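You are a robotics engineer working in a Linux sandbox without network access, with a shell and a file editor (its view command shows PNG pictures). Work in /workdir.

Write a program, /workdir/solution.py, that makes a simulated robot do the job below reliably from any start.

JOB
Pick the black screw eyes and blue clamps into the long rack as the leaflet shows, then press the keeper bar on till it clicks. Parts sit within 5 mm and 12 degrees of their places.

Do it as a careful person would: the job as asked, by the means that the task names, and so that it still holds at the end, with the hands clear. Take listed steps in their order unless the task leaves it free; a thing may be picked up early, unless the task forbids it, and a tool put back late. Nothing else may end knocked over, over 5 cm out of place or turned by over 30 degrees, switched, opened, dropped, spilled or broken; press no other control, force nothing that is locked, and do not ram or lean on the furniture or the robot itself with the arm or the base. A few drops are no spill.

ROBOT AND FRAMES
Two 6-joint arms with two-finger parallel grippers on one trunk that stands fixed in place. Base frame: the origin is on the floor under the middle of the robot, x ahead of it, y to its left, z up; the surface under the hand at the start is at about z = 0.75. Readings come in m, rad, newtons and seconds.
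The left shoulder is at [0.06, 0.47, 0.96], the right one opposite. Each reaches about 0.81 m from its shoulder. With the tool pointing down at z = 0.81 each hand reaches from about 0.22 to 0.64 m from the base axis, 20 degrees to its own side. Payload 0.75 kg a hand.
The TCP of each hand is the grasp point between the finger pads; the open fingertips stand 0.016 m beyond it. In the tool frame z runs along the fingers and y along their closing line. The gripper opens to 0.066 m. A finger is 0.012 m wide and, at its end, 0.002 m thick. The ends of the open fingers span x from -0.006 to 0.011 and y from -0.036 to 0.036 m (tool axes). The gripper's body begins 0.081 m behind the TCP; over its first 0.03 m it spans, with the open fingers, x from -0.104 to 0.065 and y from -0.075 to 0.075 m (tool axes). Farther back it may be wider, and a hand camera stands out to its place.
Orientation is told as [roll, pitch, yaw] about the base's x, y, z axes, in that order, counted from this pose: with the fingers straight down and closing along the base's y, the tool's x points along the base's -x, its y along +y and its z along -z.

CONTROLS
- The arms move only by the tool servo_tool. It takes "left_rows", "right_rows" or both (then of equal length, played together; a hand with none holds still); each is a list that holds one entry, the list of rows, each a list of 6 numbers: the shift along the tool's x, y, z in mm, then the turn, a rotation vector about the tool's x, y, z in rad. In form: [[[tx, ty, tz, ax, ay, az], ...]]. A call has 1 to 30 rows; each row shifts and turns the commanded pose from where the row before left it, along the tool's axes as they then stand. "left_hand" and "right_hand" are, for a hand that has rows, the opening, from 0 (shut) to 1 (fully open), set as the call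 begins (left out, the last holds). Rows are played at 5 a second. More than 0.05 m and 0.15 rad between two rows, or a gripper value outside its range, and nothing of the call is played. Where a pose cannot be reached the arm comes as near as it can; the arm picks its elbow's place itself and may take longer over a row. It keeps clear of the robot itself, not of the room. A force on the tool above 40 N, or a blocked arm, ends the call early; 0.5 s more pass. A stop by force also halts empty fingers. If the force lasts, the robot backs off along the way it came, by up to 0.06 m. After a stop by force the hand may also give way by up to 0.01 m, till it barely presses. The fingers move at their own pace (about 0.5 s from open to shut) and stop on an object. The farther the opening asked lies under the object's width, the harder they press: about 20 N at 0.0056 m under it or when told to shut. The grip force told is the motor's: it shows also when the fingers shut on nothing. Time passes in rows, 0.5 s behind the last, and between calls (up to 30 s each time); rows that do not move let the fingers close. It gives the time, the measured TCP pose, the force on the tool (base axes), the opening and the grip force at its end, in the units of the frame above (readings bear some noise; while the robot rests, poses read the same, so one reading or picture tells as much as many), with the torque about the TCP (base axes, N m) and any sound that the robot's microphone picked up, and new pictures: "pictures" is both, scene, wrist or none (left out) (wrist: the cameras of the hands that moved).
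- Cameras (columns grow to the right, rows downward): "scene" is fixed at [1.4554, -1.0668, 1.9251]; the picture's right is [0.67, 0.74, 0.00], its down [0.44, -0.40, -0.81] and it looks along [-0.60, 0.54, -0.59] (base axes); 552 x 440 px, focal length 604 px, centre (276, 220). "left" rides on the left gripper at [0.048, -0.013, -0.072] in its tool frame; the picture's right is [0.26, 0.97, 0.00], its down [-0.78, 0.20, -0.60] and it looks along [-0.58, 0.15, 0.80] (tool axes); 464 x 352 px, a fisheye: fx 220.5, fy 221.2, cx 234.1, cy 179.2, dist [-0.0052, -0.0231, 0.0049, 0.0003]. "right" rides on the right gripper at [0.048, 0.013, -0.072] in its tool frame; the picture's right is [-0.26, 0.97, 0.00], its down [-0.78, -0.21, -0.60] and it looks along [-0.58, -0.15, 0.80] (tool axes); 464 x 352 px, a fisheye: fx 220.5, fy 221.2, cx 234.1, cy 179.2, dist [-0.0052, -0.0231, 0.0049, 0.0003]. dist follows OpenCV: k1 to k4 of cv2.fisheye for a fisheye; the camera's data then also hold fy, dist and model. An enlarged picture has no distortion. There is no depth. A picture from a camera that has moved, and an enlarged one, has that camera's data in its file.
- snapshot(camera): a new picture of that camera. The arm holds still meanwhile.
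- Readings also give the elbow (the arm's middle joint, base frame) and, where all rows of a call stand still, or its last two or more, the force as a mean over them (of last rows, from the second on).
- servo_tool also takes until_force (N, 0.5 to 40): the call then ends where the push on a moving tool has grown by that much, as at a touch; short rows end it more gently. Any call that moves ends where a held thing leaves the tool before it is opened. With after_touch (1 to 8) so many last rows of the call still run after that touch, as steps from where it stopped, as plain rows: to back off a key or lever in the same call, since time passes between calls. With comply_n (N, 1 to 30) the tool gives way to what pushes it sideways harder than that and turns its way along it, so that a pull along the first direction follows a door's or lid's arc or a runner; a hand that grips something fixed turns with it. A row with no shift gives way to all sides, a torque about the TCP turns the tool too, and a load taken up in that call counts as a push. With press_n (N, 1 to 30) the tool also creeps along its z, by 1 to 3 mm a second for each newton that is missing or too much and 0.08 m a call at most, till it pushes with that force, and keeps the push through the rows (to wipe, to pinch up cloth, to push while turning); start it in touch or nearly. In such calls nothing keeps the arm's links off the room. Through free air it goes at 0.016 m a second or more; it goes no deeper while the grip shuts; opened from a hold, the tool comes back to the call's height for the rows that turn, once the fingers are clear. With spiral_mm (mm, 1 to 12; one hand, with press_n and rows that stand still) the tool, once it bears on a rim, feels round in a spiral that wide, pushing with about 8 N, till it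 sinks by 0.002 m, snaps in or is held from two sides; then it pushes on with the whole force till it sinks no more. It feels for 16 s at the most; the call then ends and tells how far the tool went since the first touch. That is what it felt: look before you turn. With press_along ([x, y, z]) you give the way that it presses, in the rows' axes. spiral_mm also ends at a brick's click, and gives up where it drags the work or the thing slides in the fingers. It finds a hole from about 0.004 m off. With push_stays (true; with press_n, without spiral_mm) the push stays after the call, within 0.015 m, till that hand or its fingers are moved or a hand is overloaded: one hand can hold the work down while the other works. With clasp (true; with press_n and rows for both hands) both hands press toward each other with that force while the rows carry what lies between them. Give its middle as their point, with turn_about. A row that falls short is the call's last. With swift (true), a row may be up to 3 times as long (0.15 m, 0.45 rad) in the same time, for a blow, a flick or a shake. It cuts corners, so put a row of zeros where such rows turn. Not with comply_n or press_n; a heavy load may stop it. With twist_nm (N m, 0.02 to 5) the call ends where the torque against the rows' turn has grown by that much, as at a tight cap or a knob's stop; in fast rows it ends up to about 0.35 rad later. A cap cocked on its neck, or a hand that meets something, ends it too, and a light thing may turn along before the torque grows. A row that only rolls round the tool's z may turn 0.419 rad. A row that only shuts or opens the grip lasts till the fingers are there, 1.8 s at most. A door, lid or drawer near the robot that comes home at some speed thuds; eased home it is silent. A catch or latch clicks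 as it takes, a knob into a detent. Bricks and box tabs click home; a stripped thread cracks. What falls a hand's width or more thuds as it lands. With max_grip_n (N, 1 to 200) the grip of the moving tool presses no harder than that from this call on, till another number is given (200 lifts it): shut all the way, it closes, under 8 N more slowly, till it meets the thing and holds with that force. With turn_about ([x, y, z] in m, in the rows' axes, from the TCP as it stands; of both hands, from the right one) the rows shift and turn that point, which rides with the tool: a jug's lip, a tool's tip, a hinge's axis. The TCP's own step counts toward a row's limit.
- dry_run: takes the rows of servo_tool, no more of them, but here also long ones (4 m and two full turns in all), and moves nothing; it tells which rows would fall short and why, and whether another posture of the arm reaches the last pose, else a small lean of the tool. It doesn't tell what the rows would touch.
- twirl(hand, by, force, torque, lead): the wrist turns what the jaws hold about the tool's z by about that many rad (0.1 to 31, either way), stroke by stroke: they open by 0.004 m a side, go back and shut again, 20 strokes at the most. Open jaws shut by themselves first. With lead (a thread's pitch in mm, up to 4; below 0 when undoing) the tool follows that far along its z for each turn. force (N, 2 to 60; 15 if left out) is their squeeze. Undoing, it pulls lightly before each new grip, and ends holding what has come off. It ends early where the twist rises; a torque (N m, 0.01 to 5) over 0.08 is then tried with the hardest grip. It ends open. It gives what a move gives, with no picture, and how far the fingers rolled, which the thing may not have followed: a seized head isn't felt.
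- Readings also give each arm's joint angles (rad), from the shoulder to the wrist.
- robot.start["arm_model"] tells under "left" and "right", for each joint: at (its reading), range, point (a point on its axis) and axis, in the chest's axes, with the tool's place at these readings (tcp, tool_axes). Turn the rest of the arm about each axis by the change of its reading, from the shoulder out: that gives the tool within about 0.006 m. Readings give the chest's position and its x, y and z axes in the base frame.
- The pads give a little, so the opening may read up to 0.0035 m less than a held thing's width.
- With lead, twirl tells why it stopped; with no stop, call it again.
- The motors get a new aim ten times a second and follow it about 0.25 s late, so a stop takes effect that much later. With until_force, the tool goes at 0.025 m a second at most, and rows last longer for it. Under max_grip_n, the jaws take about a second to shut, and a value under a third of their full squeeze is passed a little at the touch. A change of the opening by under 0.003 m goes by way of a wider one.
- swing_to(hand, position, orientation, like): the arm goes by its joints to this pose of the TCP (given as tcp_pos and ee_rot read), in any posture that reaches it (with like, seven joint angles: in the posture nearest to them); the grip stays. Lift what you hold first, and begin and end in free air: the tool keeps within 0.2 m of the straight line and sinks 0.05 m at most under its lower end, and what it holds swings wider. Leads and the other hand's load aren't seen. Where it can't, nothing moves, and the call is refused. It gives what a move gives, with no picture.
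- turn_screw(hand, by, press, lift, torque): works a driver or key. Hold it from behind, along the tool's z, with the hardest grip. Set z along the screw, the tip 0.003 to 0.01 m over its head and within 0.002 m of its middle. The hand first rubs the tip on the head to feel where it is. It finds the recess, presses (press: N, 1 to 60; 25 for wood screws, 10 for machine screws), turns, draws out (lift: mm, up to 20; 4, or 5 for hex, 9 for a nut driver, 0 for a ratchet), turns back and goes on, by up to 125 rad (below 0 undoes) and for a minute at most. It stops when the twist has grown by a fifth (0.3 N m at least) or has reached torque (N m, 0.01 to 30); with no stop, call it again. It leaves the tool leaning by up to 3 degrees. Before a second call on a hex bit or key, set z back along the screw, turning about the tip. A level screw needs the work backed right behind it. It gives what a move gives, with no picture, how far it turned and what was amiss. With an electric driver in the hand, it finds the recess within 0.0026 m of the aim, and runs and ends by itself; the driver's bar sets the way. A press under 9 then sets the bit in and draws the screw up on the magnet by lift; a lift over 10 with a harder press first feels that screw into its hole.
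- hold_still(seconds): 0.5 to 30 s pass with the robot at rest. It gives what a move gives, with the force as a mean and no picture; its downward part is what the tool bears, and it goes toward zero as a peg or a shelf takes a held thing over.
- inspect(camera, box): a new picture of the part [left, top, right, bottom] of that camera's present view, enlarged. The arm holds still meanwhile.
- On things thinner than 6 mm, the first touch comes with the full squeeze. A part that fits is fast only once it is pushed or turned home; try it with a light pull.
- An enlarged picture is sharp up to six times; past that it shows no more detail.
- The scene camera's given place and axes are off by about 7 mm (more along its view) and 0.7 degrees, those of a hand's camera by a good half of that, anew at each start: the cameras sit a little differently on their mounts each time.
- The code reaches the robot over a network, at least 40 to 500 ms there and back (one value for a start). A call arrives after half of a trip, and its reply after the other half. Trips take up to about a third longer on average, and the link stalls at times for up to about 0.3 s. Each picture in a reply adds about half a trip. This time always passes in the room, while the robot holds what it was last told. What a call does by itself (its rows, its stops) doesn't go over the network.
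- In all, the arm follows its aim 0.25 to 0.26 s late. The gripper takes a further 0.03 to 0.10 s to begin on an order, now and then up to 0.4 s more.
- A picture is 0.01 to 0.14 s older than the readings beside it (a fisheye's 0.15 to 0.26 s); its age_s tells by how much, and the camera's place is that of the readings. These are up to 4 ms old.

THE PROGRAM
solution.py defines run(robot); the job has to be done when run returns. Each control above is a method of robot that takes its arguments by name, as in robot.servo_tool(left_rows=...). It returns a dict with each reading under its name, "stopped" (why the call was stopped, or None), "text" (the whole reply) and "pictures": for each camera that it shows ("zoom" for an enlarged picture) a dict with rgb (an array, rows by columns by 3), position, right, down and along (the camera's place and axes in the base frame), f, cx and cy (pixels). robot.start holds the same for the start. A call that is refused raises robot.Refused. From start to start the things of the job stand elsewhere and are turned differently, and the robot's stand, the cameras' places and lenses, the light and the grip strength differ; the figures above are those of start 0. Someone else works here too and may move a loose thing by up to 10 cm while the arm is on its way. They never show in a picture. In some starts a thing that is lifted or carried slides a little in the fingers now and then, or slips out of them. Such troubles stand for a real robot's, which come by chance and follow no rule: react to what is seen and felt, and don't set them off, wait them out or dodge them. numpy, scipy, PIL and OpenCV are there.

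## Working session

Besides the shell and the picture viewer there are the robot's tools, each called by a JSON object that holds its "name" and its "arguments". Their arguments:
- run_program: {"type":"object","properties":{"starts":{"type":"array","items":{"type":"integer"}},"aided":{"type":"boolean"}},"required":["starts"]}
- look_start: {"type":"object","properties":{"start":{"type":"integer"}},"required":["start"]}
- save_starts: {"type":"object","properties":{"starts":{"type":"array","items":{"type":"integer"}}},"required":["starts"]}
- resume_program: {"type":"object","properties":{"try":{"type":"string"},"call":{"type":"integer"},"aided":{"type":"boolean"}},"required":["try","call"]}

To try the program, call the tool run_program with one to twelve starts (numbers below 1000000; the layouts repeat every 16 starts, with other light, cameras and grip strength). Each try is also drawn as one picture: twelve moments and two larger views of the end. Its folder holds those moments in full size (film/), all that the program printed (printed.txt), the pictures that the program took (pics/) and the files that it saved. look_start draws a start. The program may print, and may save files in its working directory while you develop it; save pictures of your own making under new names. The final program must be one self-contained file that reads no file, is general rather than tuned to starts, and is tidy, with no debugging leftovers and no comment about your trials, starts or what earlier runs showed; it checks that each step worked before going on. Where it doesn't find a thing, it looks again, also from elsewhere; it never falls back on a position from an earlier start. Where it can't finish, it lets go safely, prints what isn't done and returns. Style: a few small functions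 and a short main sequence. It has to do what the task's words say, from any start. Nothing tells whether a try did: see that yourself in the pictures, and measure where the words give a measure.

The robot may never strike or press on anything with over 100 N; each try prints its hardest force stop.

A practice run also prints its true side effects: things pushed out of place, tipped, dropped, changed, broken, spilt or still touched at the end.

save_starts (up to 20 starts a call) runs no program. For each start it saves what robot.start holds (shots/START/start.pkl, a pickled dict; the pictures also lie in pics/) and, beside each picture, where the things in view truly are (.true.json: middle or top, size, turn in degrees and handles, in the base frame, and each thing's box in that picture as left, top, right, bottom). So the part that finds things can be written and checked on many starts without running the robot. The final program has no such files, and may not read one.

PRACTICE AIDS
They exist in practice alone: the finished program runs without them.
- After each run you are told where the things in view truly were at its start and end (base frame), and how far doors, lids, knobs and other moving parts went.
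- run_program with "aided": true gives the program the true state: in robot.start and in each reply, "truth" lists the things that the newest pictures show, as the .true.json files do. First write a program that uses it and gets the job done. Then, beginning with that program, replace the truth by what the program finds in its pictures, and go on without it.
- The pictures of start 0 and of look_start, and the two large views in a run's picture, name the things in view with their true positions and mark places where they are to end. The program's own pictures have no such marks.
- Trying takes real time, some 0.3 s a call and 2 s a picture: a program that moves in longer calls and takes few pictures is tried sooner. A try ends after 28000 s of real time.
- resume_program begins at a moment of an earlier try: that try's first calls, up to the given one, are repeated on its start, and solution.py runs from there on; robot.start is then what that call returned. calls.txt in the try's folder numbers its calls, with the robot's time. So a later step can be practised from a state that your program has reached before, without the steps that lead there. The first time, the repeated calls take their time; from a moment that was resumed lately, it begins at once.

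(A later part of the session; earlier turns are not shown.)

```bash
cd /workdir && sed -n 865,1240p solution.py
```

```text
def from_above(view, image):
    return (sample(image, view.project(AREA)) > 0.5).astype(np.uint8)


def blobs(view, colour, widest, least_area, least_ground):
    """The middles of the narrow patches of a colour that lie on the warm tones of the workplace."""
    mask, ground = (from_above(view, colour_mask(view, shade)) for shade in (colour, LIT))
    unseen = 1 - from_above(view, view.clear) * (AREA[..., X] > TRUNK_X + 10)
    mask[cv2.dilate(cv2.erode(mask | unseen, disc(widest)), disc(widest + 6)) > 0] = 0
    count, labels = cv2.connectedComponents(cv2.dilate(mask, disc(21 if colour == BLUE else 6)))
    for label in range(1, count):
        patch = (labels == label) & mask
        if patch.sum() * 1.5 ** 2 > least_area and ground[cv2.dilate(patch, disc(30)) > patch].mean() > least_ground:
            yield AREA[patch > 0].mean(0)


def fit_in_turn(model, guess, views, covariance):
    """Fits one view after the other, as the poses of their cameras agree only to a millimetre."""
    total = Fit(guess, covariance, 0, 0)
    for view in views:
        found = fit(model, total.pose, [view], total.covariance + spread(1, 0.001), 7)
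        total = Fit(found.pose, found.covariance, total.matched + found.matched, total.share + found.share / len(views))
    return total


def identify(kind, spot, views):
    """The pose of the part of this kind that the views show near the spot, if any."""
    middle = shift(*kind.model[:, :3].mean(0))
    poses = np.vstack(shift(*spot) @ turn(Z, np.radians(range(0, 360, 10))) @ kind.lies[:, None] @ inv(middle))
    level, free = [], []
    for order in itertools.permutations(views):
        for guess in likely_poses(kind.model, poses, order[0], 5):
            lie = kind.lies[0 if guess[Z, Z] > 0.5 else -1]  # flat or on its side
            rest = shift(*(guess @ middle)[:3, 3]) @ turn(Z, heading(guess)) @ lie @ inv(middle)
            level.append(fit_in_turn(kind.model, rest, order, level_spread(rest, 8, 0.15)))
            free += [fit_in_turn(kind.model, pose, order, spread(8, 0.15)) for pose in (guess, level[-1].pose)]
    found = plainer(max(level), max(free))
    return found.pose if np.greater((found.matched, found.share), kind.proof).all() else None


def find_rack(cell, arm):
    for x, y in ((420, 90), (360, 60), (480, 60), (420, -20), (420, 200)):
        aim(cell, arm, (x, y, PAD_Z), (-20, 0, 340), 0)
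        view = arm.picture((x, y, PAD_Z), 330)
        mask = cv2.morphologyEx(from_above(view, colour_mask(view, ORANGE)), cv2.MORPH_OPEN, disc(40))
        if mask.any():
            poses = shift(*np.median(AREA[mask > 0], 0)[:2], RACK_Z) @ turn(Z, np.radians(range(-90, 90, 3)))
            guesses = likely_poses(RACK_MODEL[RACK_MODEL[:, 11] == ORANGE], poses, view, 3)
            found = best_fit(RACK_MODEL, [*guesses, cell.rack], [view], spread(10, 0.05), 15)
            if found.share > 0.4:
                if norm((found.pose - cell.rack)[:2, 3]) > 10 or cell.setbacks > 2:
                    cell.covariance, cell.calibrated = np.diag(FIRST_DOUBT ** 2), False
                cell.change([*found.pose[:2, 3], heading(found.pose)] - cell.state[:3])
                cell.doubt_rack(10)
                if cell.sees_rack(arm):
                    return
    raise Failed("the rack was not found")


def find_furniture(cell, views):
    """Locates what the arms must keep clear of: the leaflet, the pad, and the foam and trays behind it."""
    def search(model, z, xs, ys, loose):
        guesses = shift(*(grid(xs, ys, [z]) + [*cell.middle, 0]).T)
        pose = best_fit(model, guesses, views, spread([50, loose, 0.1], [3e-4, 3e-4, 0.1]), 25, 1.2).pose
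        return shift(*pose[:2, 3], z) @ turn(Z, heading(pose))

    leaflet = search(LEAFLET_MODEL, TABLE_Z + 2, (-110, -50, 10), range(-700, -440, 50), 50)
    cell.furniture["leaflet"] = leaflet @ PANEL @ shift(z=-25), (300, 424, 54)
    pad = search(PAD_MODEL, PAD_Z, (-110, -50, 10), (-60, 0, 60), 50)
    cell.furniture["pad"] = pad @ shift(z=-21), (225, 565, 40)
    x, y = pad[:2, 3] - cell.middle
    foam = search(FOAM_MODEL, FOAM_Z, (x + 145, x + 175), [y], 1)
    cell.furniture["foam"] = foam @ shift(200, -180, -30), (400, 550, 60)
    cell.furniture["trays"] = foam @ shift(27, 300, -38), (100, 330, 60)


def calibrate(cell, arm):
    """Shows the arm's camera the rack from several sides, and its own fingers."""
    spot = apply(cell.rack, [-10, 0.1 * arm.shoulder[Y], 0])[0]
    for yaw, distance, opening in ((0, 170, 50), (1.1, 120, 35), (2.2, 140, 20), (-1.2, 130, 35)):
        aim(cell, arm, spot, (0, 0, distance), opening, -yaw * np.sign(arm.shoulder[Y]))
        if not cell.sees_rack(arm):
            raise Failed("the rack is not where it was")
        view = cell.look(arm, apply(arm.tool, np.vstack(finger_corners(arm.width, 0))), 22)
        view.clear[4:-4, 4:-4] = 1
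        cell.learn(arm, view, finger_model(arm.width), lambda: arm.tool)


def note(cell, arm, kind, spot):
    """Takes a closer picture of a spot at which a part may lie that is not known yet."""
    if not cell.things_at(spot):
        pose = identify(kind, spot, [cell.look(arm, spot, 75)])
        if pose is not None and abs(pose[Z, 3] - spot[Z]) < 23 and not cell.things_at(Thing(kind, pose).middle):
            cell.things.append(Thing(kind, pose))


def overview(cell):
    """Looks over the whole table from above; after a setback, from other places than before."""
    left, right = cell.arms
    for arm, x, y in ((left, 0, 0), (left, -110, 0), (left, -110, 260), (left, 0, 260),
                      (right, -110, -260), (right, 0, -260)):
        spot = (*cell.middle + (x, y) + RANDOM.uniform(-20, 20, 2) * min(cell.setbacks, 3), PAD_Z)
        aim(cell, arm, spot, (-20, 0, 340), 0)
        yield arm, cell.look(arm, spot, 190)


def survey(cell):
    views = []
    least_ground = 0.35 if cell.setbacks > 1 else 0.55  # a lost part may stick out over the table's edge
    for arm, view in overview(cell):
        for kind in (BAR, CLAMP, EYE):
            for spot in blobs(view, kind.model[0, 11], *kind.blob, least_ground):
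                if abs(spot[Y] - view.pose[Y, 3]) < 300 and spot[X] < cell.middle[X] + 190:
                    note(cell, arm, kind, spot)
        views.append(view)
    find_furniture(cell, views)


def search_seats(cell, arm, kind):
    spots = [Thing(kind, seat).middle for seat in cell.rack @ kind.seats]
    aim(cell, arm, np.mean(spots, 0), (0, 0, 200), 0)
    for spot in spots:
        note(cell, arm, kind, spot)


def take_stock(cell):
    """Finds the rack and the loose parts anew, and what else has not been measured yet."""
    left, right = cell.arms
    cell.things = [thing for thing in cell.things if thing.seated]
    find_rack(cell, left)
    if "pad" not in cell.furniture:
        cell.middle = cell.state[:2].copy()
        find_furniture(cell, [view for _, view in overview(cell)])
    if not cell.calibrated:
        calibrate(cell, right)
        calibrate(cell, left)
        cell.calibrated = True
    survey(cell)
    for kind in KINDS:
        if len(cell.known(kind)) < kind.count:
            search_seats(cell, left, kind)


def nearest_arm(cell, thing):
    return min(cell.arms, key=lambda arm: norm(thing.middle - arm.shoulder) + 100 * (arm.side == "right"))


def right_side_up(cell, pose):
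    """The parts look alike from both sides. One that has tipped off the pad has its top side turned outward."""
    pad, size = cell.furniture["pad"]
    outward = unit((pose - pad)[:2, 3] / np.square(size[:2]))
    return pose if pose[:3, Z] @ [*0.4 * outward, 1] > 0 else pose @ turn(X, np.pi)


def examine(cell, arm, thing):
    """Locates the thing closely, from two sides, and sees whether it is in a seat."""
    views = []
    for offset in ((25, 55 * np.sign(arm.shoulder[Y]), 95), (30, 0, 85)):
        aim(cell, arm, thing.middle, offset, 45)
        cell.doubt_rack(0.5)
        views.append(cell.look(arm, thing.points, 30))
    for view in views:
        view.pose = arm.camera_at(view.angles)
        cell.hide_things(view, but=thing)
    pose = identify(thing.kind, thing.middle, views)
    if pose is None:
        cell.things.remove(thing)
        raise Failed(f"a {thing.kind.name} is no longer where it was")
    thing.pose, thing.seat = right_side_up(cell, pose), None
    if cell.is_seat(thing.kind, thing.pose) and any(view.shows_rack for view in views):
        thing.seat = inv(cell.rack) @ thing.pose
    for double in cell.things_at(thing.middle):
        if double is not thing and double.kind is thing.kind:
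            cell.things.remove(double)


# ---------------------------------------------------------------- the job

LEAST_WIDTH = 0.7  # fingers that shut further hold nothing
MISFITS = np.linspace(3.6, 6, 8)  # a part this near its aim is inside its guides; each miss eases the limit
CLEAR_Z = 860  # a tool at this height is clear of the pegs


def check_hold(cell, arm, also=np.zeros((0, 3))):
    """Measures how the part sits in the fingers. Tells whether both it and the rack were seen."""
    thing = arm.load
    if arm.width < LEAST_WIDTH:
        raise Failed(f"the {thing.kind.name} is not in the fingers")
    thing.pose = arm.tool @ arm.hold
    cell.doubt_rack(1)
    view = cell.look(arm, np.vstack([thing.points, also]), 25)
    cell.hide_things(view, but=thing)
    swings = arm.tool @ FINGERTIP @ turn(Y, np.linspace(-0.6, 0.6, 7)) @ inv(FINGERTIP) @ arm.hold
    found = plainer(fit(thing.kind.model, thing.pose, [view], spread([3, 0.8, 1], [0.002, 0.002, 0.02]), 5),
                    best_fit(thing.kind.model, swings, [view], spread([5, 2, 3], 0.1), 7))
    if found.share < 0.45:
        return False
    thing.pose, arm.hold = found.pose, inv(arm.tool) @ found.pose
    return view.shows_rack


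def pick(cell, arm, thing, grip):
    cell.attempts.append(thing.pose @ grip["tool"])
    travel(cell, arm, thing.pose @ grip["tool"] @ shift(z=-50), opening=grip["opening"])
    settle(arm, thing.pose @ grip["tool"] @ shift(z=-24), (3, 3, 6))
    view = cell.look(arm, thing.points, 25)
    found = fit(thing.kind.model, thing.pose, [view], level_spread(thing.pose, [3, 3, 0.3], 0.03), 5)
    if found.share < 0.75 * thing.kind.proof[1]:
        raise Failed(f"a {thing.kind.name} has moved")
    thing.pose = found.pose
    settle(arm, thing.pose @ grip["tool"] @ shift(z=-15), (1.5, 1.5, 4))
    settle(arm, thing.pose @ grip["tool"], (3, 3, 1.2), 2)
    if (arm.tool - thing.pose @ grip["tool"])[Z, 3] > (8 if thing.kind is BAR else 5):
        creep(arm, arm.tool @ shift(z=-45), touching=True)
        raise Failed(f"the fingers do not get past a {thing.kind.name}")
    arm.play(np.zeros((4, 6)), opening=0)
    arm.load, arm.hold, arm.source = thing, inv(grip["shut"]), arm.tool
    creep(arm, shift(z=55) @ arm.tool)
    check_hold(cell, arm)
    cell.attempts.pop()


def misfit(thing, target):
    """How far the thing is from the target: sideways at most, plus upward at least."""
    offsets = thing.points - Thing(thing.kind, target).points
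    return norm(offsets[:, :2], axis=1).max() + max(offsets[:, Z].min(), 0)


def insert(cell, arm, seat):
    """Lowers the held part into a seat, given in the rack's frame. Each miss shifts the next aim."""
    thing, allowance = arm.load, np.zeros(2)
    free, over, inside = thing.kind.heights
    site = apply(cell.rack, grid((-35, 35), seat[Y, 3] + [-15, 15], [0]))

    def tool_at(height):
        return shift(*allowance, height) @ cell.rack @ seat @ inv(arm.hold)

    arm.clicked = False
    for height in (free + 40, free + 10):
        travel(cell, arm, tool_at(height))
        if not check_hold(cell, arm, site) and not cell.sees_rack(arm):
            raise Failed("the rack is not where it was")
    for limit in MISFITS:
        settle(arm, tool_at(free), (2, 2, 6))
        settle(arm, tool_at(over), (1, 1, 3))
        creep(arm, tool_at(inside), touching=True)
        check_hold(cell, arm, site)
        target = shift(z=inside) @ cell.rack @ seat
        if arm.clicked or misfit(thing, target) < limit:
            return
        allowance -= 0.3 * (thing.pose - target)[:2, 3]
    raise Failed(f"the {thing.kind.name} does not go into its seat")


def press_home(arm):
    """Pushes the held bar down, harder each time, until it clicks."""
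    for force in (4, 10, 18):
        if not arm.clicked:
            arm.play(np.zeros((8, 6)), press_n=force, press_along=(-arm.tool[Z, :3]).tolist())
    return arm.clicked


def set_down(cell, arm, pose):
    """Lowers the held part to the pad. A tilted one has to touch it, or it swings upright when let go."""
    travel(cell, arm, shift(z=50) @ pose @ inv(arm.hold))
    check_hold(cell, arm)
    settle(arm, shift(z=12) @ pose @ inv(arm.hold), (4, 4, 2))
    creep(arm, shift(z=1.5 if pose[Z, Z] > 0.9 else -3) @ pose @ inv(arm.hold), touching=True)
    arm.load.pose = pose


def let_go(arm):
    """Stops pushing, opens the fingers a little and draws them back."""
    arm.load = arm.hold = None
    arm.move(arm.angles, touching=True)
    arm.play(np.zeros((4, 6)), opening=arm.width + 6.5)
    creep(arm, arm.tool @ shift(z=-45))


def transfer(cell, thing):
    """Takes a loose part to its seat, or to a place on the pad from which it gets there more easily."""
    arm = nearest_arm(cell, thing)
    examine(cell, arm, thing)
    if thing.seated:
        return
    plan = min(plan_pick(cell, arm, thing) for arm in cell.arms)
    if plan.arm is not arm:
        arm = plan.arm
        examine(cell, arm, thing)
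        plan = plan_pick(cell, arm, thing)
    if plan.cost > HIGHEST_COST:
        raise Failed(f"there is no safe grip on a {thing.kind.name}")
    pick(cell, arm, thing, plan.grip)
    plan.grip["shut"], plan.grip["cost"] = inv(arm.hold), 0
    plan = plan_with(cell, arm, thing, np.array([plan.grip]))
    if plan.cost > HIGHEST_COST:
        raise Failed(f"the {thing.kind.name} sits askew in the fingers")
    if cell.is_seat(thing.kind, plan.target):
        seat = inv(cell.rack) @ plan.target
        insert(cell, arm, seat)
        if thing.kind is BAR and press_home(arm):
            thing.seat = seat
    else:
        set_down(cell, arm, plan.target)
    let_go(arm)
    if not thing.seated:
        examine(cell, arm, thing)


def free_hands(cell):
    """Raises the hands and puts what one still holds back where it came from."""
    for arm in cell.arms:
        creep(arm, shift(z=max(CLEAR_Z - arm.tool[Z, 3], 0)) @ arm.tool, touching=True)
        if arm.load and arm.width > LEAST_WIDTH:
            travel(cell, arm, arm.source @ shift(z=-50))
            creep(arm, arm.source @ shift(z=-3), touching=True)
        if arm.load:
            let_go(arm)


def advance(cell):
    """Does the next step in the leaflet's order. Before the bar, it looks once more at the parts in the rack."""
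    if not cell.missing(EYE) and not cell.missing(CLAMP):
        for thing in [thing for thing in cell.things if thing.seated]:
            examine(cell, nearest_arm(cell, thing), thing)
    kind = next(filter(cell.missing, KINDS))
    loose = [thing for thing in cell.known(kind) if not thing.seated]
    if not loose:
        raise Failed(f"no loose {kind.name} is in sight")
    transfer(cell, loose[cell.setbacks % len(loose)])


def withdraw(cell):
    for arm in cell.arms:
        park(cell, arm)


def attempt(cell, *steps):
    """Runs the steps and counts the setbacks in a row."""
    try:
        for step in steps:
            step(cell)
        cell.setbacks = 0
    except (Failed, cell.robot.Refused) as trouble:
        print(f"Setback: {trouble}.")
        cell.setbacks += 1


def run(robot):
    cell = Cell(robot)
    attempt(cell, take_stock)
    for _ in range(40):
        if cell.missing(BAR) and cell.setbacks < 8:
            attempt(cell, *[free_hands, take_stock] * bool(cell.setbacks), advance)
    attempt(cell, free_hands, withdraw)
    missing = [f"{cell.missing(kind)} x {kind.name}" for kind in KINDS if cell.missing(kind)]
    print(f"Not done: {', '.join(missing)}." if missing else "The rack is filled and the keeper bar is on.")
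```

{"name": "run_program", "arguments": {"starts": [215,200,201,202,203,204,205,206,207,208,209,210]}}

```text
start 215: the program ran to its end; ended at 788 s after 423 calls; force stops 0; side effects: none; picture: runs/038_start215/film.png
truly, at the start (base frame, m): peg rack middle [0.448, -0.074, 0.789], turned -87.0 degrees; black screw eye middle [0.384, 0.273, 0.759], turned 155.0 degrees; black screw eye middle [0.295, 0.161, 0.764], turned -100.0 degrees; black screw eye middle [0.332, -0.089, 0.764], turned 75.0 degrees; blue spring clamp middle [0.342, -0.289, 0.767], turned -79.0 degrees; blue spring clamp middle [0.268, 0.047, 0.768], turned -96.0 degrees; blue spring clamp middle [0.275, -0.138, 0.764], turned -79.0 degrees; keeper bar middle [0.523, -0.133, 0.758], turned -93.0 degrees; clamp lever middle [0.269, 0.05, 0.752], turned to -0.0 degrees (shut 0.0, open 27.0); test pad middle [0.39, -0.02, 0.755], turned -90.0 degrees; clamp lever middle [0.327, -0.293, 0.767], turned to -0.0 degrees (shut 0.0, open 27.0); rack leaflet middle [0.399, -0.563, 0.883], turned -92.0 degrees; clamp tray middle [0.562, 0.21, 0.766], turned -90.0 degrees; clamp lever middle [0.262, -0.14, 0.756], turned to -0.0 degrees (shut 0.0, open 27.0); screw eye middle [0.696, -0.267, 0.793], turned -74.0 degrees; eye tray middle [0.562, 0.365, 0.766], turned -90.0 degrees
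truly, at the end (base frame, m): peg rack middle [0.448, -0.074, 0.789], turned -87.0 degrees; black screw eye middle [0.442, 0.061, 0.778], turned -178.0 degrees; black screw eye middle [0.445, 0.014, 0.778], turned -178.0 degrees; black screw eye middle [0.447, -0.033, 0.778], turned -178.0 degrees; blue spring clamp middle [0.435, -0.198, 0.773], turned 4.0 degrees; blue spring clamp middle [0.433, -0.144, 0.773], turned 3.0 degrees; blue spring clamp middle [0.43, -0.089, 0.773], turned 3.0 degrees; keeper bar middle [0.469, 0.015, 0.815], turned -87.0 degrees; rack leaflet middle [0.399, -0.563, 0.883], turned -92.0 degrees; clamp lever middle [0.437, -0.214, 0.773], turned to -0.0 degrees (shut 0.0, open 27.0)
truly, parts that move: clamp lever turns from 0 (shut) to 27 (open) degrees: -0 at the start, -0 to -0 on the way, -0 at the end; clamp lever turns from 0 (shut) to 27 (open) degrees: -0 at the start, -0 to -0 on the way, -0 at the end; clamp lever turns from 0 (shut) to 27 (open) degrees: -0 at the start, -0 to -0 on the way, -0 at the end; clamp lever turns from 0 (shut) to 27 (open) degrees: -0 at the start, -0 to -0 on the way, -0 at the end; clamp lever turns from 0 (shut) to 27 (open) degrees: -0 at the start, -0 to -0 on the way, -0 at the end; clamp lever turns from 0 (shut) to 27 (open) degrees: -0 at the start, -0 to -0 on the way, -0 at the end; clamp lever turns from 0 (shut) to 27 (open) degrees: -0 at the start, -0 to -0 on the way, -0 at the end; clamp lever turns from 0 (shut) to 27 (open) degrees: -0 at the start, -0 to -0 on the way, -0 at the end
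The rack is filled and the keeper bar is on.

start 200: the program ran to its end; ended at 683 s after 368 calls; force stops 0; side effects: none; picture: runs/038_start200/film.png
truly, at the start (base frame, m): peg rack middle [0.438, 0.18, 0.789], turned -90.0 degrees; black screw eye middle [0.441, 0.449, 0.764], turned 52.0 degrees; black screw eye middle [0.309, 0.409, 0.764], turned -98.0 degrees; black screw eye middle [0.464, -0.095, 0.764], turned 170.0 degrees; blue spring clamp middle [0.31, 0.039, 0.767], turned -176.0 degrees; blue spring clamp middle [0.307, 0.193, 0.767], turned 34.0 degrees; blue spring clamp middle [0.358, -0.077, 0.767], turned -1.0 degrees; keeper bar middle [0.475, 0.1, 0.775], turned -90.0 degrees; clamp lever middle [0.358, -0.093, 0.767], turned to -0.0 degrees (shut 0.0, open 27.0); clamp lever middle [0.308, 0.054, 0.767], turned to -0.0 degrees (shut 0.0, open 27.0); clamp tray middle [0.562, 0.41, 0.766], turned -90.0 degrees; clamp lever middle [0.316, 0.18, 0.767], turned to -0.0 degrees (shut 0.0, open 27.0); test pad middle [0.39, 0.18, 0.755], turned -90.0 degrees; eye tray middle [0.562, 0.565, 0.766], turned -90.0 degrees; rack leaflet middle [0.381, -0.387, 0.883], turned -92.0 degrees; screw eye middle [0.696, -0.066, 0.793], turned -74.0 degrees
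truly, at the end (base frame, m): peg rack middle [0.433, 0.181, 0.789], turned -89.0 degrees; black screw eye middle [0.435, 0.27, 0.778], turned 180.0 degrees; black screw eye middle [0.433, 0.223, 0.778], turned 180.0 degrees; black screw eye middle [0.434, 0.317, 0.778], turned 180.0 degrees; blue spring clamp middle [0.416, 0.168, 0.773], turned 1.0 degrees; blue spring clamp middle [0.416, 0.113, 0.773], turned 0.0 degrees; keeper bar middle [0.458, 0.27, 0.815], turned -89.0 degrees; rack leaflet middle [0.381, -0.387, 0.883], turned -92.0 degrees
truly, parts that move: clamp lever turns from 0 (shut) to 27 (open) degrees: -0 at the start, -0 to -0 on the way, -0 at the end; clamp lever turns from 0 (shut) to 27 (open) degrees: -0 at the start, -0 to -0 on the way, -0 at the end; clamp lever turns from 0 (shut) to 27 (open) degrees: -0 at the start, -0 to -0 on the way, -0 at the end; clamp lever turns from 0 (shut) to 27 (open) degrees: -0 at the start, -0 to -0 on the way, -0 at the end; clamp lever turns from 0 (shut) to 27 (open) degrees: -0 at the start, -0 to -0 on the way, -0 at the end; clamp lever turns from 0 (shut) to 27 (open) degrees: -0 at the start, -0 to -0 on the way, -0 at the end; clamp lever turns from 0 (shut) to 27 (open) degrees: -0 at the start, -0 to -0 on the way, -0 at the end; clamp lever turns from 0 (shut) to 27 (open) degrees: -0 at the start, -0 to -0 on the way, -0 at the end
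The rack is filled and the keeper bar is on.

start 201: the program ran to its end; ended at 723 s after 367 calls; force stops 0; side effects: none; picture: runs/038_start201/film.png
truly, at the start (base frame, m): peg rack middle [0.438, 0.13, 0.789], turned -90.0 degrees; black screw eye middle [0.332, 0.256, 0.764], turned 141.0 degrees; black screw eye middle [0.377, 0.474, 0.753], turned 6.0 degrees; black screw eye middle [0.307, 0.086, 0.764], turned -47.0 degrees; blue spring clamp middle [0.417, -0.12, 0.767], turned -171.0 degrees; blue spring clamp middle [0.329, -0.092, 0.767], turned -90.0 degrees; blue spring clamp middle [0.487, -0.086, 0.767], turned -28.0 degrees; keeper bar middle [0.475, 0.05, 0.775], turned -90.0 degrees; clamp lever middle [0.313, -0.093, 0.767], turned to -0.0 degrees (shut 0.0, open 27.0); clamp lever middle [0.414, -0.105, 0.767], turned to -0.0 degrees (shut 0.0, open 27.0); clamp lever middle [0.481, -0.101, 0.767], turned to -0.0 degrees (shut 0.0, open 27.0); test pad middle [0.39, 0.13, 0.755], turned -90.0 degrees; rack leaflet middle [0.4, -0.419, 0.883], turned -94.0 degrees; clamp tray middle [0.562, 0.36, 0.766], turned -90.0 degrees; screw eye middle [0.696, -0.116, 0.793], turned -74.0 degrees; spring clamp middle [0.697, -0.009, 0.796], turned 60.0 degrees
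truly, at the end (base frame, m): peg rack middle [0.436, 0.129, 0.789], turned -89.0 degrees; black screw eye middle [0.438, 0.217, 0.778], turned 180.0 degrees; black screw eye middle [0.436, 0.264, 0.778], turned 180.0 degrees; black screw eye middle [0.437, 0.171, 0.778], turned -180.0 degrees; blue spring clamp middle [0.419, 0.063, 0.773], turned 1.0 degrees; blue spring clamp middle [0.42, 0.008, 0.773], turned 1.0 degrees; blue spring clamp middle [0.419, 0.115, 0.773], turned 0.0 degrees; keeper bar middle [0.461, 0.217, 0.815], turned 91.0 degrees; rack leaflet middle [0.4, -0.419, 0.883], turned -94.0 degrees
truly, parts that move: clamp lever turns from 0 (shut) to 27 (open) degrees: -0 at the start, -0 to -0 on the way, -0 at the end; clamp lever turns from 0 (shut) to 27 (open) degrees: -0 at the start, -0 to -0 on the way, -0 at the end; clamp lever turns from 0 (shut) to 27 (open) degrees: -0 at the start, -0 to -0 on the way, -0 at the end; clamp lever turns from 0 (shut) to 27 (open) degrees: -0 at the start, -0 to -0 on the way, -0 at the end; clamp lever turns from 0 (shut) to 27 (open) degrees: -0 at the start, -0 to -0 on the way, -0 at the end; clamp lever turns from 0 (shut) to 27 (open) degrees: -0 at the start, -0 to -0 on the way, -0 at the end; clamp lever turns from 0 (shut) to 27 (open) degrees: -0 at the start, -0 to -0 on the way, -0 at the end; clamp lever turns from 0 (shut) to 27 (open) degrees: -0 at the start, -0 to -0 on the way, -0 at the end
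The rack is filled and the keeper bar is on.

start 202: the program ran to its end; ended at 662 s after 334 calls; force stops 0; side effects: none; picture: runs/038_start202/film.png
truly, at the start (base frame, m): peg rack middle [0.388, 0.08, 0.789], turned -90.0 degrees; black screw eye middle [0.381, 0.308, 0.764], turned -15.0 degrees; black screw eye middle [0.297, 0.29, 0.764], turned 99.0 degrees; black screw eye middle [0.21, -0.09, 0.753], turned 82.0 degrees; blue spring clamp middle [0.225, 0.036, 0.756], turned -82.0 degrees; blue spring clamp middle [0.264, 0.146, 0.767], turned -89.0 degrees; blue spring clamp middle [0.296, 0.06, 0.767], turned -105.0 degrees; keeper bar middle [0.425, 0.0, 0.775], turned -90.0 degrees; clamp lever middle [0.281, 0.064, 0.767], turned to -0.0 degrees (shut 0.0, open 27.0); test pad middle [0.34, 0.08, 0.755], turned -90.0 degrees; clamp lever middle [0.209, 0.033, 0.756], turned to -0.0 degrees (shut 0.0, open 27.0); clamp tray middle [0.512, 0.31, 0.766], turned -90.0 degrees; eye tray middle [0.512, 0.465, 0.766], turned -90.0 degrees; clamp lever middle [0.248, 0.145, 0.767], turned to -0.0 degrees (shut 0.0, open 27.0); spring clamp middle [0.647, -0.059, 0.796], turned 60.0 degrees; clamp lever middle [0.662, -0.067, 0.796], turned to -0.0 degrees (shut 0.0, open 27.0)
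truly, at the end (base frame, m): peg rack middle [0.388, 0.08, 0.789], turned -90.0 degrees; black screw eye middle [0.391, 0.215, 0.778], turned 179.0 degrees; black screw eye middle [0.39, 0.167, 0.778], turned 179.0 degrees; black screw eye middle [0.389, 0.12, 0.778], turned 179.0 degrees; blue spring clamp middle [0.371, 0.013, 0.773], turned 0.0 degrees; blue spring clamp middle [0.37, 0.067, 0.773], turned 0.0 degrees; blue spring clamp middle [0.371, -0.043, 0.773], turned -1.0 degrees; keeper bar middle [0.414, 0.168, 0.815], turned 90.0 degrees; rack leaflet middle [0.329, -0.477, 0.883], turned -90.0 degrees
truly, parts that move: clamp lever turns from 0 (shut) to 27 (open) degrees: -0 at the start, -0 to -0 on the way, -0 at the end; clamp lever turns from 0 (shut) to 27 (open) degrees: -0 at the start, -0 to -0 on the way, -0 at the end; clamp lever turns from 0 (shut) to 27 (open) degrees: -0 at the start, -0 to -0 on the way, -0 at the end; clamp lever turns from 0 (shut) to 27 (open) degrees: -0 at the start, -0 to -0 on the way, -0 at the end; clamp lever turns from 0 (shut) to 27 (open) degrees: -0 at the start, -0 to -0 on the way, -0 at the end; clamp lever turns from 0 (shut) to 27 (open) degrees: -0 at the start, -0 to -0 on the way, -0 at the end; clamp lever turns from 0 (shut) to 27 (open) degrees: -0 at the start, -0 to -0 on the way, -0 at the end; clamp lever turns from 0 (shut) to 27 (open) degrees: -0 at the start, -0 to -0 on the way, -0 at the end
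The rack is filled and the keeper bar is on.

start 203: the program ran to its end; ended at 593 s after 358 calls; force stops 0; side effects: none; picture: runs/038_start203/film.png
truly, at the start (base frame, m): peg rack middle [0.438, 0.08, 0.789], turned -90.0 degrees; black screw eye middle [0.431, 0.425, 0.753], turned -37.0 degrees; black screw eye middle [0.327, 0.223, 0.764], turned 41.0 degrees; black screw eye middle [0.268, -0.015, 0.758], turned 106.0 degrees; blue spring clamp middle [0.381, -0.167, 0.767], turned -69.0 degrees; blue spring clamp middle [0.254, 0.355, 0.756], turned 116.0 degrees; blue spring clamp middle [0.276, 0.115, 0.766], turned -153.0 degrees; keeper bar middle [0.475, 0.0, 0.775], turned -90.0 degrees; clamp lever middle [0.366, -0.174, 0.767], turned to -0.0 degrees (shut 0.0, open 27.0); clamp lever middle [0.269, 0.129, 0.763], turned to -0.0 degrees (shut 0.0, open 27.0); test pad middle [0.39, 0.08, 0.755], turned -90.0 degrees; clamp lever middle [0.267, 0.363, 0.763], turned to -0.0 degrees (shut 0.0, open 27.0); clamp tray middle [0.562, 0.31, 0.766], turned -90.0 degrees; rack leaflet middle [0.389, -0.457, 0.883], turned -88.0 degrees; eye tray middle [0.562, 0.465, 0.766], turned -90.0 degrees; screw eye middle [0.696, -0.167, 0.793], turned -75.0 degrees
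truly, at the end (base frame, m): peg rack middle [0.438, 0.08, 0.789], turned -90.0 degrees; black screw eye middle [0.438, 0.214, 0.778], turned 179.0 degrees; black screw eye middle [0.438, 0.169, 0.778], turned 179.0 degrees; black screw eye middle [0.438, 0.122, 0.778], turned 179.0 degrees; blue spring clamp middle [0.419, -0.044, 0.773], turned 0.0 degrees; blue spring clamp middle [0.42, 0.011, 0.773], turned 0.0 degrees; blue spring clamp middle [0.42, 0.067, 0.773], turned 0.0 degrees; keeper bar middle [0.463, 0.168, 0.815], turned 90.0 degrees; rack leaflet middle [0.389, -0.457, 0.883], turned -88.0 degrees
truly, parts that move: clamp lever turns from 0 (shut) to 27 (open) degrees: -0 at the start, -0 to -0 on the way, -0 at the end; clamp lever turns from 0 (shut) to 27 (open) degrees: -0 at the start, -0 to -0 on the way, -0 at the end; clamp lever turns from 0 (shut) to 27 (open) degrees: -0 at the start, -0 to -0 on the way, -0 at the end; clamp lever turns from 0 (shut) to 27 (open) degrees: -0 at the start, -0 to -0 on the way, -0 at the end; clamp lever turns from 0 (shut) to 27 (open) degrees: -0 at the start, -0 to -0 on the way, -0 at the end; clamp lever turns from 0 (shut) to 27 (open) degrees: -0 at the start, -0 to -0 on the way, -0 at the end; clamp lever turns from 0 (shut) to 27 (open) degrees: -0 at the start, -0 to -0 on the way, -0 at the end; clamp lever turns from 0 (shut) to 27 (open) degrees: -0 at the start, -0 to -0 on the way, -0 at the end
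The rack is filled and the keeper bar is on.

start 204: the program ran to its end; ended at 785 s after 443 calls; force stops 0; side effects: none; picture: runs/038_start204/film.png
truly, at the start (base frame, m): peg rack middle [0.538, 0.13, 0.789], turned -90.0 degrees; black screw eye middle [0.414, 0.116, 0.764], turned -21.0 degrees; black screw eye middle [0.391, 0.301, 0.764], turned -98.0 degrees; black screw eye middle [0.488, -0.146, 0.764], turned -176.0 degrees; blue spring clamp middle [0.366, -0.098, 0.752], turned 103.0 degrees; blue spring clamp middle [0.395, 0.394, 0.767], turned 7.0 degrees; blue spring clamp middle [0.513, -0.085, 0.767], turned -101.0 degrees; keeper bar middle [0.575, 0.05, 0.775], turned -90.0 degrees; clamp lever middle [0.365, -0.093, 0.767], turned to -0.0 degrees (shut 0.0, open 27.0); clamp lever middle [0.498, -0.083, 0.767], turned to -0.0 degrees (shut 0.0, open 27.0); clamp lever middle [0.398, 0.378, 0.767], turned to -0.0 degrees (shut 0.0, open 27.0); test pad middle [0.49, 0.13, 0.755], turned -90.0 degrees; clamp tray middle [0.662, 0.36, 0.766], turned -90.0 degrees
truly, at the end (base frame, m): peg rack middle [0.539, 0.129, 0.789], turned -90.0 degrees; black screw eye middle [0.541, 0.171, 0.778], turned 180.0 degrees; black screw eye middle [0.541, 0.218, 0.778], turned 180.0 degrees; black screw eye middle [0.54, 0.265, 0.778], turned 179.0 degrees; blue spring clamp middle [0.523, 0.117, 0.773], turned -1.0 degrees; blue spring clamp middle [0.522, 0.061, 0.773], turned 0.0 degrees; keeper bar middle [0.566, 0.217, 0.815], turned -90.0 degrees; rack leaflet middle [0.497, -0.423, 0.883], turned -99.0 degrees
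truly, parts that move: clamp lever turns from 0 (shut) to 27 (open) degrees: -0 at the start, -0 to -0 on the way, -0 at the end; clamp lever turns from 0 (shut) to 27 (open) degrees: -0 at the start, -0 to -0 on the way, -0 at the end; clamp lever turns from 0 (shut) to 27 (open) degrees: -0 at the start, -0 to -0 on the way, -0 at the end; clamp lever turns from 0 (shut) to 27 (open) degrees: -0 at the start, -0 to -0 on the way, -0 at the end; clamp lever turns from 0 (shut) to 27 (open) degrees: -0 at the start, -0 to -0 on the way, -0 at the end; clamp lever turns from 0 (shut) to 27 (open) degrees: -0 at the start, -0 to -0 on the way, -0 at the end; clamp lever turns from 0 (shut) to 27 (open) degrees: -0 at the start, -0 to -0 on the way, -0 at the end; clamp lever turns from 0 (shut) to 27 (open) degrees: -0 at the start, -0 to -0 on the way, -0 at the end
Setback: the fingers do not get past a black screw eye.
The rack is filled and the keeper bar is on.

start 205: the program ran to its end; ended at 514 s after 306 calls; force stops 0; side effects: none; picture: runs/038_start205/film.png
truly, at the start (base frame, m): peg rack middle [0.382, 0.028, 0.789], turned -89.0 degrees; black screw eye middle [0.295, 0.326, 0.76], turned 56.0 degrees; black screw eye middle [0.272, 0.227, 0.764], turned -10.0 degrees; black screw eye middle [0.275, -0.019, 0.764], turned 123.0 degrees; blue spring clamp middle [0.415, -0.194, 0.767], turned 100.0 degrees; blue spring clamp middle [0.377, 0.234, 0.767], turned 96.0 degrees; blue spring clamp middle [0.25, -0.137, 0.767], turned 113.0 degrees; keeper bar middle [0.419, -0.052, 0.775], turned -89.0 degrees; clamp lever middle [0.393, 0.236, 0.767], turned to -0.0 degrees (shut 0.0, open 27.0); test pad middle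 [0.334, 0.027, 0.755], turned -89.0 degrees; clamp lever middle [0.264, -0.13, 0.767], turned to -0.0 degrees (shut 0.0, open 27.0); clamp tray middle [0.512, 0.26, 0.766], turned -90.0 degrees; clamp lever middle [0.43, -0.19, 0.767], turned to -0.0 degrees (shut 0.0, open 27.0); eye tray middle [0.512, 0.415, 0.766], turned -90.0 degrees; rack leaflet middle [0.348, -0.527, 0.883], turned -96.0 degrees
truly, at the end (base frame, m): peg rack middle [0.381, 0.025, 0.789], turned -89.0 degrees; black screw eye middle [0.381, 0.161, 0.778], turned -179.0 degrees; black screw eye middle [0.383, 0.067, 0.778], turned -179.0 degrees; black screw eye middle [0.381, 0.114, 0.778], turned -179.0 degrees; blue spring clamp middle [0.365, -0.097, 0.773], turned 1.0 degrees; blue spring clamp middle [0.365, -0.042, 0.773], turned 0.0 degrees; blue spring clamp middle [0.365, 0.013, 0.773], turned 1.0 degrees; keeper bar middle [0.406, 0.113, 0.815], turned -89.0 degrees; rack leaflet middle [0.348, -0.527, 0.883], turned -96.0 degrees
truly, parts that move: clamp lever turns from 0 (shut) to 27 (open) degrees: -0 at the start, -0 to -0 on the way, -0 at the end; clamp lever turns from 0 (shut) to 27 (open) degrees: -0 at the start, -0 to -0 on the way, -0 at the end; clamp lever turns from 0 (shut) to 27 (open) degrees: -0 at the start, -0 to -0 on the way, -0 at the end; clamp lever turns from 0 (shut) to 27 (open) degrees: -0 at the start, -0 to -0 on the way, -0 at the end; clamp lever turns from 0 (shut) to 27 (open) degrees: -0 at the start, -0 to -0 on the way, -0 at the end; clamp lever turns from 0 (shut) to 27 (open) degrees: -0 at the start, -0 to -0 on the way, -0 at the end; clamp lever turns from 0 (shut) to 27 (open) degrees: -0 at the start, -0 to -0 on the way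, -0 at the end; clamp lever turns from 0 (shut) to 27 (open) degrees: -0 at the start, -0 to -0 on the way, -0 at the end
The rack is filled and the keeper bar is on.

start 206: the program ran to its end; ended at 647 s after 362 calls; force stops 0; side effects: none; picture: runs/038_start206/film.png
truly, at the start (base frame, m): peg rack middle [0.421, 0.005, 0.789], turned -89.0 degrees; black screw eye middle [0.339, 0.288, 0.763], turned -88.0 degrees; black screw eye middle [0.414, 0.281, 0.764], turned 109.0 degrees; black screw eye middle [0.319, -0.006, 0.764], turned 60.0 degrees; blue spring clamp middle [0.267, -0.175, 0.767], turned 88.0 degrees; blue spring clamp middle [0.273, 0.083, 0.767], turned -148.0 degrees; blue spring clamp middle [0.341, -0.228, 0.767], turned -47.0 degrees; keeper bar middle [0.459, -0.075, 0.775], turned -89.0 degrees; clamp lever middle [0.283, -0.174, 0.767], turned to -0.0 degrees (shut 0.0, open 27.0); clamp lever middle [0.264, 0.096, 0.767], turned to -0.0 degrees (shut 0.0, open 27.0); clamp lever middle [0.33, -0.24, 0.767], turned to -0.0 degrees (shut 0.0, open 27.0); test pad middle [0.373, 0.004, 0.755], turned -89.0 degrees; clamp tray middle [0.562, 0.21, 0.766], turned -90.0 degrees; eye tray middle [0.562, 0.365, 0.766], turned -90.0 degrees; spring clamp middle [0.697, -0.159, 0.796], turned 60.0 degrees; clamp lever middle [0.712, -0.167, 0.796], turned to -0.0 degrees (shut 0.0, open 27.0)
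truly, at the end (base frame, m): peg rack middle [0.421, 0.006, 0.789], turned -89.0 degrees; black screw eye middle [0.42, 0.094, 0.778], turned 180.0 degrees; black screw eye middle [0.418, 0.142, 0.778], turned -179.0 degrees; black screw eye middle [0.421, 0.047, 0.778], turned 180.0 degrees; blue spring clamp middle [0.404, -0.061, 0.773], turned 1.0 degrees; blue spring clamp middle [0.403, -0.007, 0.773], turned 1.0 degrees; blue spring clamp middle [0.404, -0.117, 0.773], turned 2.0 degrees; keeper bar middle [0.445, 0.094, 0.815], turned -89.0 degrees; rack leaflet middle [0.383, -0.575, 0.883], turned -85.0 degrees
truly, parts that move: clamp lever turns from 0 (shut) to 27 (open) degrees: -0 at the start, -0 to -0 on the way, -0 at the end; clamp lever turns from 0 (shut) to 27 (open) degrees: -0 at the start, -0 to -0 on the way, -0 at the end; clamp lever turns from 0 (shut) to 27 (open) degrees: -0 at the start, -0 to -0 on the way, -0 at the end; clamp lever turns from 0 (shut) to 27 (open) degrees: -0 at the start, -0 to -0 on the way, -0 at the end; clamp lever turns from 0 (shut) to 27 (open) degrees: -0 at the start, -0 to -0 on the way, -0 at the end; clamp lever turns from 0 (shut) to 27 (open) degrees: -0 at the start, -0 to -0 on the way, -0 at the end; clamp lever turns from 0 (shut) to 27 (open) degrees: -0 at the start, -0 to -0 on the way, -0 at the end; clamp lever turns from 0 (shut) to 27 (open) degrees: -0 at the start, -0 to -0 on the way, -0 at the end
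The rack is filled and the keeper bar is on.

start 207: the program ran to its end; ended at 651 s after 354 calls; force stops 0; side effects: none; picture: runs/038_start207/film.png
truly, at the start (base frame, m): peg rack middle [0.388, 0.077, 0.789], turned -91.0 degrees; black screw eye middle [0.29, 0.302, 0.764], turned -170.0 degrees; black screw eye middle [0.277, 0.172, 0.764], turned -94.0 degrees; black screw eye middle [0.225, -0.074, 0.764], turned -113.0 degrees; blue spring clamp middle [0.302, -0.112, 0.767], turned -2.0 degrees; blue spring clamp middle [0.389, 0.291, 0.767], turned -1.0 degrees; blue spring clamp middle [0.246, -0.203, 0.767], turned 103.0 degrees; keeper bar middle [0.423, -0.05, 0.775], turned -90.0 degrees; clamp lever middle [0.302, -0.128, 0.767], turned to -0.0 degrees (shut 0.0, open 27.0); clamp lever middle [0.261, -0.198, 0.767], turned to -0.0 degrees (shut 0.0, open 27.0); test pad middle [0.34, 0.03, 0.755], turned -90.0 degrees; clamp lever middle [0.389, 0.275, 0.767], turned to -0.0 degrees (shut 0.0, open 27.0); clamp tray middle [0.512, 0.26, 0.766], turned -90.0 degrees; spring clamp middle [0.647, -0.11, 0.796], turned 60.0 degrees; screw eye middle [0.646, -0.217, 0.793], turned -75.0 degrees; clamp lever middle [0.662, -0.117, 0.796], turned to -0.0 degrees (shut 0.0, open 27.0)
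truly, at the end (base frame, m): peg rack middle [0.388, 0.077, 0.789], turned -90.0 degrees; black screw eye middle [0.389, 0.165, 0.778], turned 178.0 degrees; black screw eye middle [0.391, 0.212, 0.778], turned 178.0 degrees; black screw eye middle [0.389, 0.119, 0.778], turned 179.0 degrees; blue spring clamp middle [0.369, 0.009, 0.773], turned 0.0 degrees; blue spring clamp middle [0.372, 0.062, 0.773], turned -1.0 degrees; blue spring clamp middle [0.37, -0.045, 0.773], turned -1.0 degrees; keeper bar middle [0.415, 0.165, 0.815], turned -91.0 degrees; rack leaflet middle [0.325, -0.491, 0.883], turned -89.0 degrees
truly, parts that move: clamp lever turns from 0 (shut) to 27 (open) degrees: -0 at the start, -0 to -0 on the way, -0 at the end; clamp lever turns from 0 (shut) to 27 (open) degrees: -0 at the start, -0 to -0 on the way, -0 at the end; clamp lever turns from 0 (shut) to 27 (open) degrees: -0 at the start, -0 to -0 on the way, -0 at the end; clamp lever turns from 0 (shut) to 27 (open) degrees: -0 at the start, -0 to -0 on the way, -0 at the end; clamp lever turns from 0 (shut) to 27 (open) degrees: -0 at the start, -0 to -0 on the way, -0 at the end; clamp lever turns from 0 (shut) to 27 (open) degrees: -0 at the start, -0 to -0 on the way, -0 at the end; clamp lever turns from 0 (shut) to 27 (open) degrees: -0 at the start, -0 to -0 on the way, -0 at the end; clamp lever turns from 0 (shut) to 27 (open) degrees: -0 at the start, -0 to -0 on the way, -0 at the end
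The rack is filled and the keeper bar is on.

start 208: the program ran to its end; ended at 519 s after 339 calls; force stops 0; side effects: none; picture: runs/038_start208/film.png
truly, at the start (base frame, m): peg rack middle [0.377, 0.131, 0.789], turned -91.0 degrees; black screw eye middle [0.321, 0.417, 0.764], turned 160.0 degrees; black screw eye middle [0.235, 0.326, 0.764], turned 9.0 degrees; black screw eye middle [0.292, 0.032, 0.764], turned 91.0 degrees; blue spring clamp middle [0.262, -0.141, 0.767], turned 89.0 degrees; blue spring clamp middle [0.233, 0.138, 0.767], turned 0.0 degrees; blue spring clamp middle [0.408, -0.124, 0.767], turned -45.0 degrees; keeper bar middle [0.412, 0.051, 0.775], turned -91.0 degrees; clamp lever middle [0.397, -0.135, 0.767], turned to -0.0 degrees (shut 0.0, open 27.0); clamp lever middle [0.278, -0.141, 0.767], turned to -0.0 degrees (shut 0.0, open 27.0); test pad middle [0.329, 0.132, 0.755], turned -91.0 degrees; clamp lever middle [0.234, 0.122, 0.767], turned to -0.0 degrees (shut 0.0, open 27.0); clamp tray middle [0.512, 0.36, 0.766], turned -90.0 degrees; screw eye middle [0.646, -0.117, 0.793], turned -75.0 degrees; spring clamp middle [0.647, -0.01, 0.796], turned 60.0 degrees; clamp lever middle [0.662, -0.017, 0.796], turned to -0.0 degrees (shut 0.0, open 27.0)
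truly, at the end (base frame, m): peg rack middle [0.375, 0.132, 0.789], turned -91.0 degrees; black screw eye middle [0.38, 0.268, 0.778], turned 178.0 degrees; black screw eye middle [0.379, 0.174, 0.778], turned 178.0 degrees; black screw eye middle [0.379, 0.219, 0.778], turned 178.0 degrees; blue spring clamp middle [0.356, 0.067, 0.773], turned -1.0 degrees; blue spring clamp middle [0.356, 0.119, 0.773], turned -2.0 degrees; blue spring clamp middle [0.354, 0.01, 0.773], turned -1.0 degrees; keeper bar middle [0.403, 0.22, 0.815], turned -91.0 degrees; rack leaflet middle [0.323, -0.424, 0.883], turned -86.0 degrees
truly, parts that move: clamp lever turns from 0 (shut) to 27 (open) degrees: -0 at the start, -0 to -0 on the way, -0 at the end; clamp lever turns from 0 (shut) to 27 (open) degrees: -0 at the start, -0 to -0 on the way, -0 at the end; clamp lever turns from 0 (shut) to 27 (open) degrees: -0 at the start, -0 to -0 on the way, -0 at the end; clamp lever turns from 0 (shut) to 27 (open) degrees: -0 at the start, -0 to -0 on the way, -0 at the end; clamp lever turns from 0 (shut) to 27 (open) degrees: -0 at the start, -0 to -0 on the way, -0 at the end; clamp lever turns from 0 (shut) to 27 (open) degrees: -0 at the start, -0 to -0 on the way, -0 at the end; clamp lever turns from 0 (shut) to 27 (open) degrees: -0 at the start, -0 to -0 on the way, -0 at the end; clamp lever turns from 0 (shut) to 27 (open) degrees: -0 at the start, -0 to -0 on the way, -0 at the end
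The rack is filled and the keeper bar is on.

start 209: the program ran to its end; ended at 705 s after 389 calls; force stops 0; side effects: none; picture: runs/038_start209/film.png
truly, at the start (base frame, m): peg rack middle [0.481, 0.014, 0.789], turned -91.0 degrees; black screw eye middle [0.484, 0.326, 0.759], turned -94.0 degrees; black screw eye middle [0.403, 0.321, 0.76], turned 107.0 degrees; black screw eye middle [0.398, 0.155, 0.764], turned 91.0 degrees; blue spring clamp middle [0.32, -0.165, 0.767], turned 142.0 degrees; blue spring clamp middle [0.35, 0.003, 0.767], turned 72.0 degrees; blue spring clamp middle [0.444, -0.214, 0.767], turned -67.0 degrees; keeper bar middle [0.515, -0.067, 0.775], turned -91.0 degrees; clamp lever middle [0.329, -0.152, 0.767], turned to -0.0 degrees (shut 0.0, open 27.0); clamp lever middle [0.43, -0.221, 0.767], turned to -0.0 degrees (shut 0.0, open 27.0); clamp lever middle [0.365, -0.001, 0.767], turned to -0.0 degrees (shut 0.0, open 27.0); test pad middle [0.433, 0.015, 0.755], turned -91.0 degrees; rack leaflet middle [0.441, -0.535, 0.883], turned -88.0 degrees
truly, at the end (base frame, m): peg rack middle [0.483, 0.013, 0.789], turned -91.0 degrees; black screw eye middle [0.489, 0.148, 0.778], turned 178.0 degrees; black screw eye middle [0.487, 0.101, 0.778], turned 178.0 degrees; black screw eye middle [0.485, 0.055, 0.778], turned 178.0 degrees; blue spring clamp middle [0.465, -0.055, 0.773], turned -1.0 degrees; blue spring clamp middle [0.465, -0.108, 0.773], turned -1.0 degrees; blue spring clamp middle [0.465, -0.001, 0.773], turned -1.0 degrees; keeper bar middle [0.511, 0.101, 0.815], turned -91.0 degrees; rack leaflet middle [0.441, -0.535, 0.883], turned -88.0 degrees
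truly, parts that move: clamp lever turns from 0 (shut) to 27 (open) degrees: -0 at the start, -0 to -0 on the way, -0 at the end; clamp lever turns from 0 (shut) to 27 (open) degrees: -0 at the start, -0 to -0 on the way, -0 at the end; clamp lever turns from 0 (shut) to 27 (open) degrees: -0 at the start, -0 to -0 on the way, -0 at the end; clamp lever turns from 0 (shut) to 27 (open) degrees: -0 at the start, -0 to -0 on the way, -0 at the end; clamp lever turns from 0 (shut) to 27 (open) degrees: -0 at the start, -0 to -0 on the way, -0 at the end; clamp lever turns from 0 (shut) to 27 (open) degrees: -0 at the start, -0 to -0 on the way, -0 at the end; clamp lever turns from 0 (shut) to 27 (open) degrees: -0 at the start, -0 to -0 on the way, -0 at the end; clamp lever turns from 0 (shut) to 27 (open) degrees: -0 at the start, -0 to -0 on the way, -0 at the end
The rack is filled and the keeper bar is on.

start 210: the program ran to its end; ended at 982 s after 587 calls; force stops 0; side effects: none; picture: runs/038_start210/film.png
truly, at the start (base frame, m): peg rack middle [0.488, 0.03, 0.789], turned -90.0 degrees; black screw eye middle [0.496, 0.362, 0.753], turned -5.0 degrees; black screw eye middle [0.333, 0.153, 0.766], turned -24.0 degrees; black screw eye middle [0.375, -0.237, 0.764], turned 15.0 degrees; blue spring clamp middle [0.474, -0.24, 0.767], turned -102.0 degrees; blue spring clamp middle [0.32, -0.058, 0.764], turned -150.0 degrees; blue spring clamp middle [0.533, -0.224, 0.767], turned 67.0 degrees; keeper bar middle [0.524, -0.05, 0.775], turned -90.0 degrees; clamp lever middle [0.312, -0.045, 0.762], turned to -0.0 degrees (shut 0.0, open 27.0); test pad middle [0.44, 0.03, 0.755], turned -90.0 degrees; clamp lever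 middle [0.459, -0.238, 0.767], turned to -0.0 degrees (shut 0.0, open 27.0); clamp lever middle [0.548, -0.23, 0.767], turned to -0.0 degrees (shut 0.0, open 27.0); clamp tray middle [0.612, 0.26, 0.766], turned -90.0 degrees; rack leaflet middle [0.45, -0.512, 0.883], turned -92.0 degrees
truly, at the end (base frame, m): peg rack middle [0.488, 0.033, 0.789], turned -90.0 degrees; black screw eye middle [0.49, 0.121, 0.778], turned 179.0 degrees; black screw eye middle [0.492, 0.074, 0.778], turned 179.0 degrees; black screw eye middle [0.489, 0.169, 0.778], turned 179.0 degrees; blue spring clamp middle [0.47, 0.02, 0.773], turned 0.0 degrees; blue spring clamp middle [0.469, -0.037, 0.773], turned 0.0 degrees; keeper bar middle [0.514, 0.121, 0.815], turned -90.0 degrees; rack leaflet middle [0.45, -0.512, 0.883], turned -92.0 degrees
truly, parts that move: clamp lever turns from 0 (shut) to 27 (open) degrees: -0 at the start, -0 to -0 on the way, -0 at the end; clamp lever turns from 0 (shut) to 27 (open) degrees: -0 at the start, -0 to -0 on the way, -0 at the end; clamp lever turns from 0 (shut) to 27 (open) degrees: -0 at the start, -0 to -0 on the way, -0 at the end; clamp lever turns from 0 (shut) to 27 (open) degrees: -0 at the start, -0 to -0 on the way, -0 at the end; clamp lever turns from 0 (shut) to 27 (open) degrees: -0 at the start, -0 to -0 on the way, -0 at the end; clamp lever turns from 0 (shut) to 27 (open) degrees: -0 at the start, -0 to -0 on the way, -0 at the end; clamp lever turns from 0 (shut) to 27 (open) degrees: -0 at the start, -0 to -0 on the way, -0 at the end; clamp lever turns from 0 (shut) to 27 (open) degrees: -0 at the start, -0 to -0 on the way, -0 at the end
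Setback: the right arm was stopped: stopped in row 4 (right hand): the held thing left the tool; the commanded pose is now the measured one.
Setback: the right arm was stopped: stopped in row 4 (right hand): the held thing left the tool; the commanded pose is now the measured one.
Setback: the blue clamp is not in the fingers.
The rack is filled and the keeper bar is on.
```

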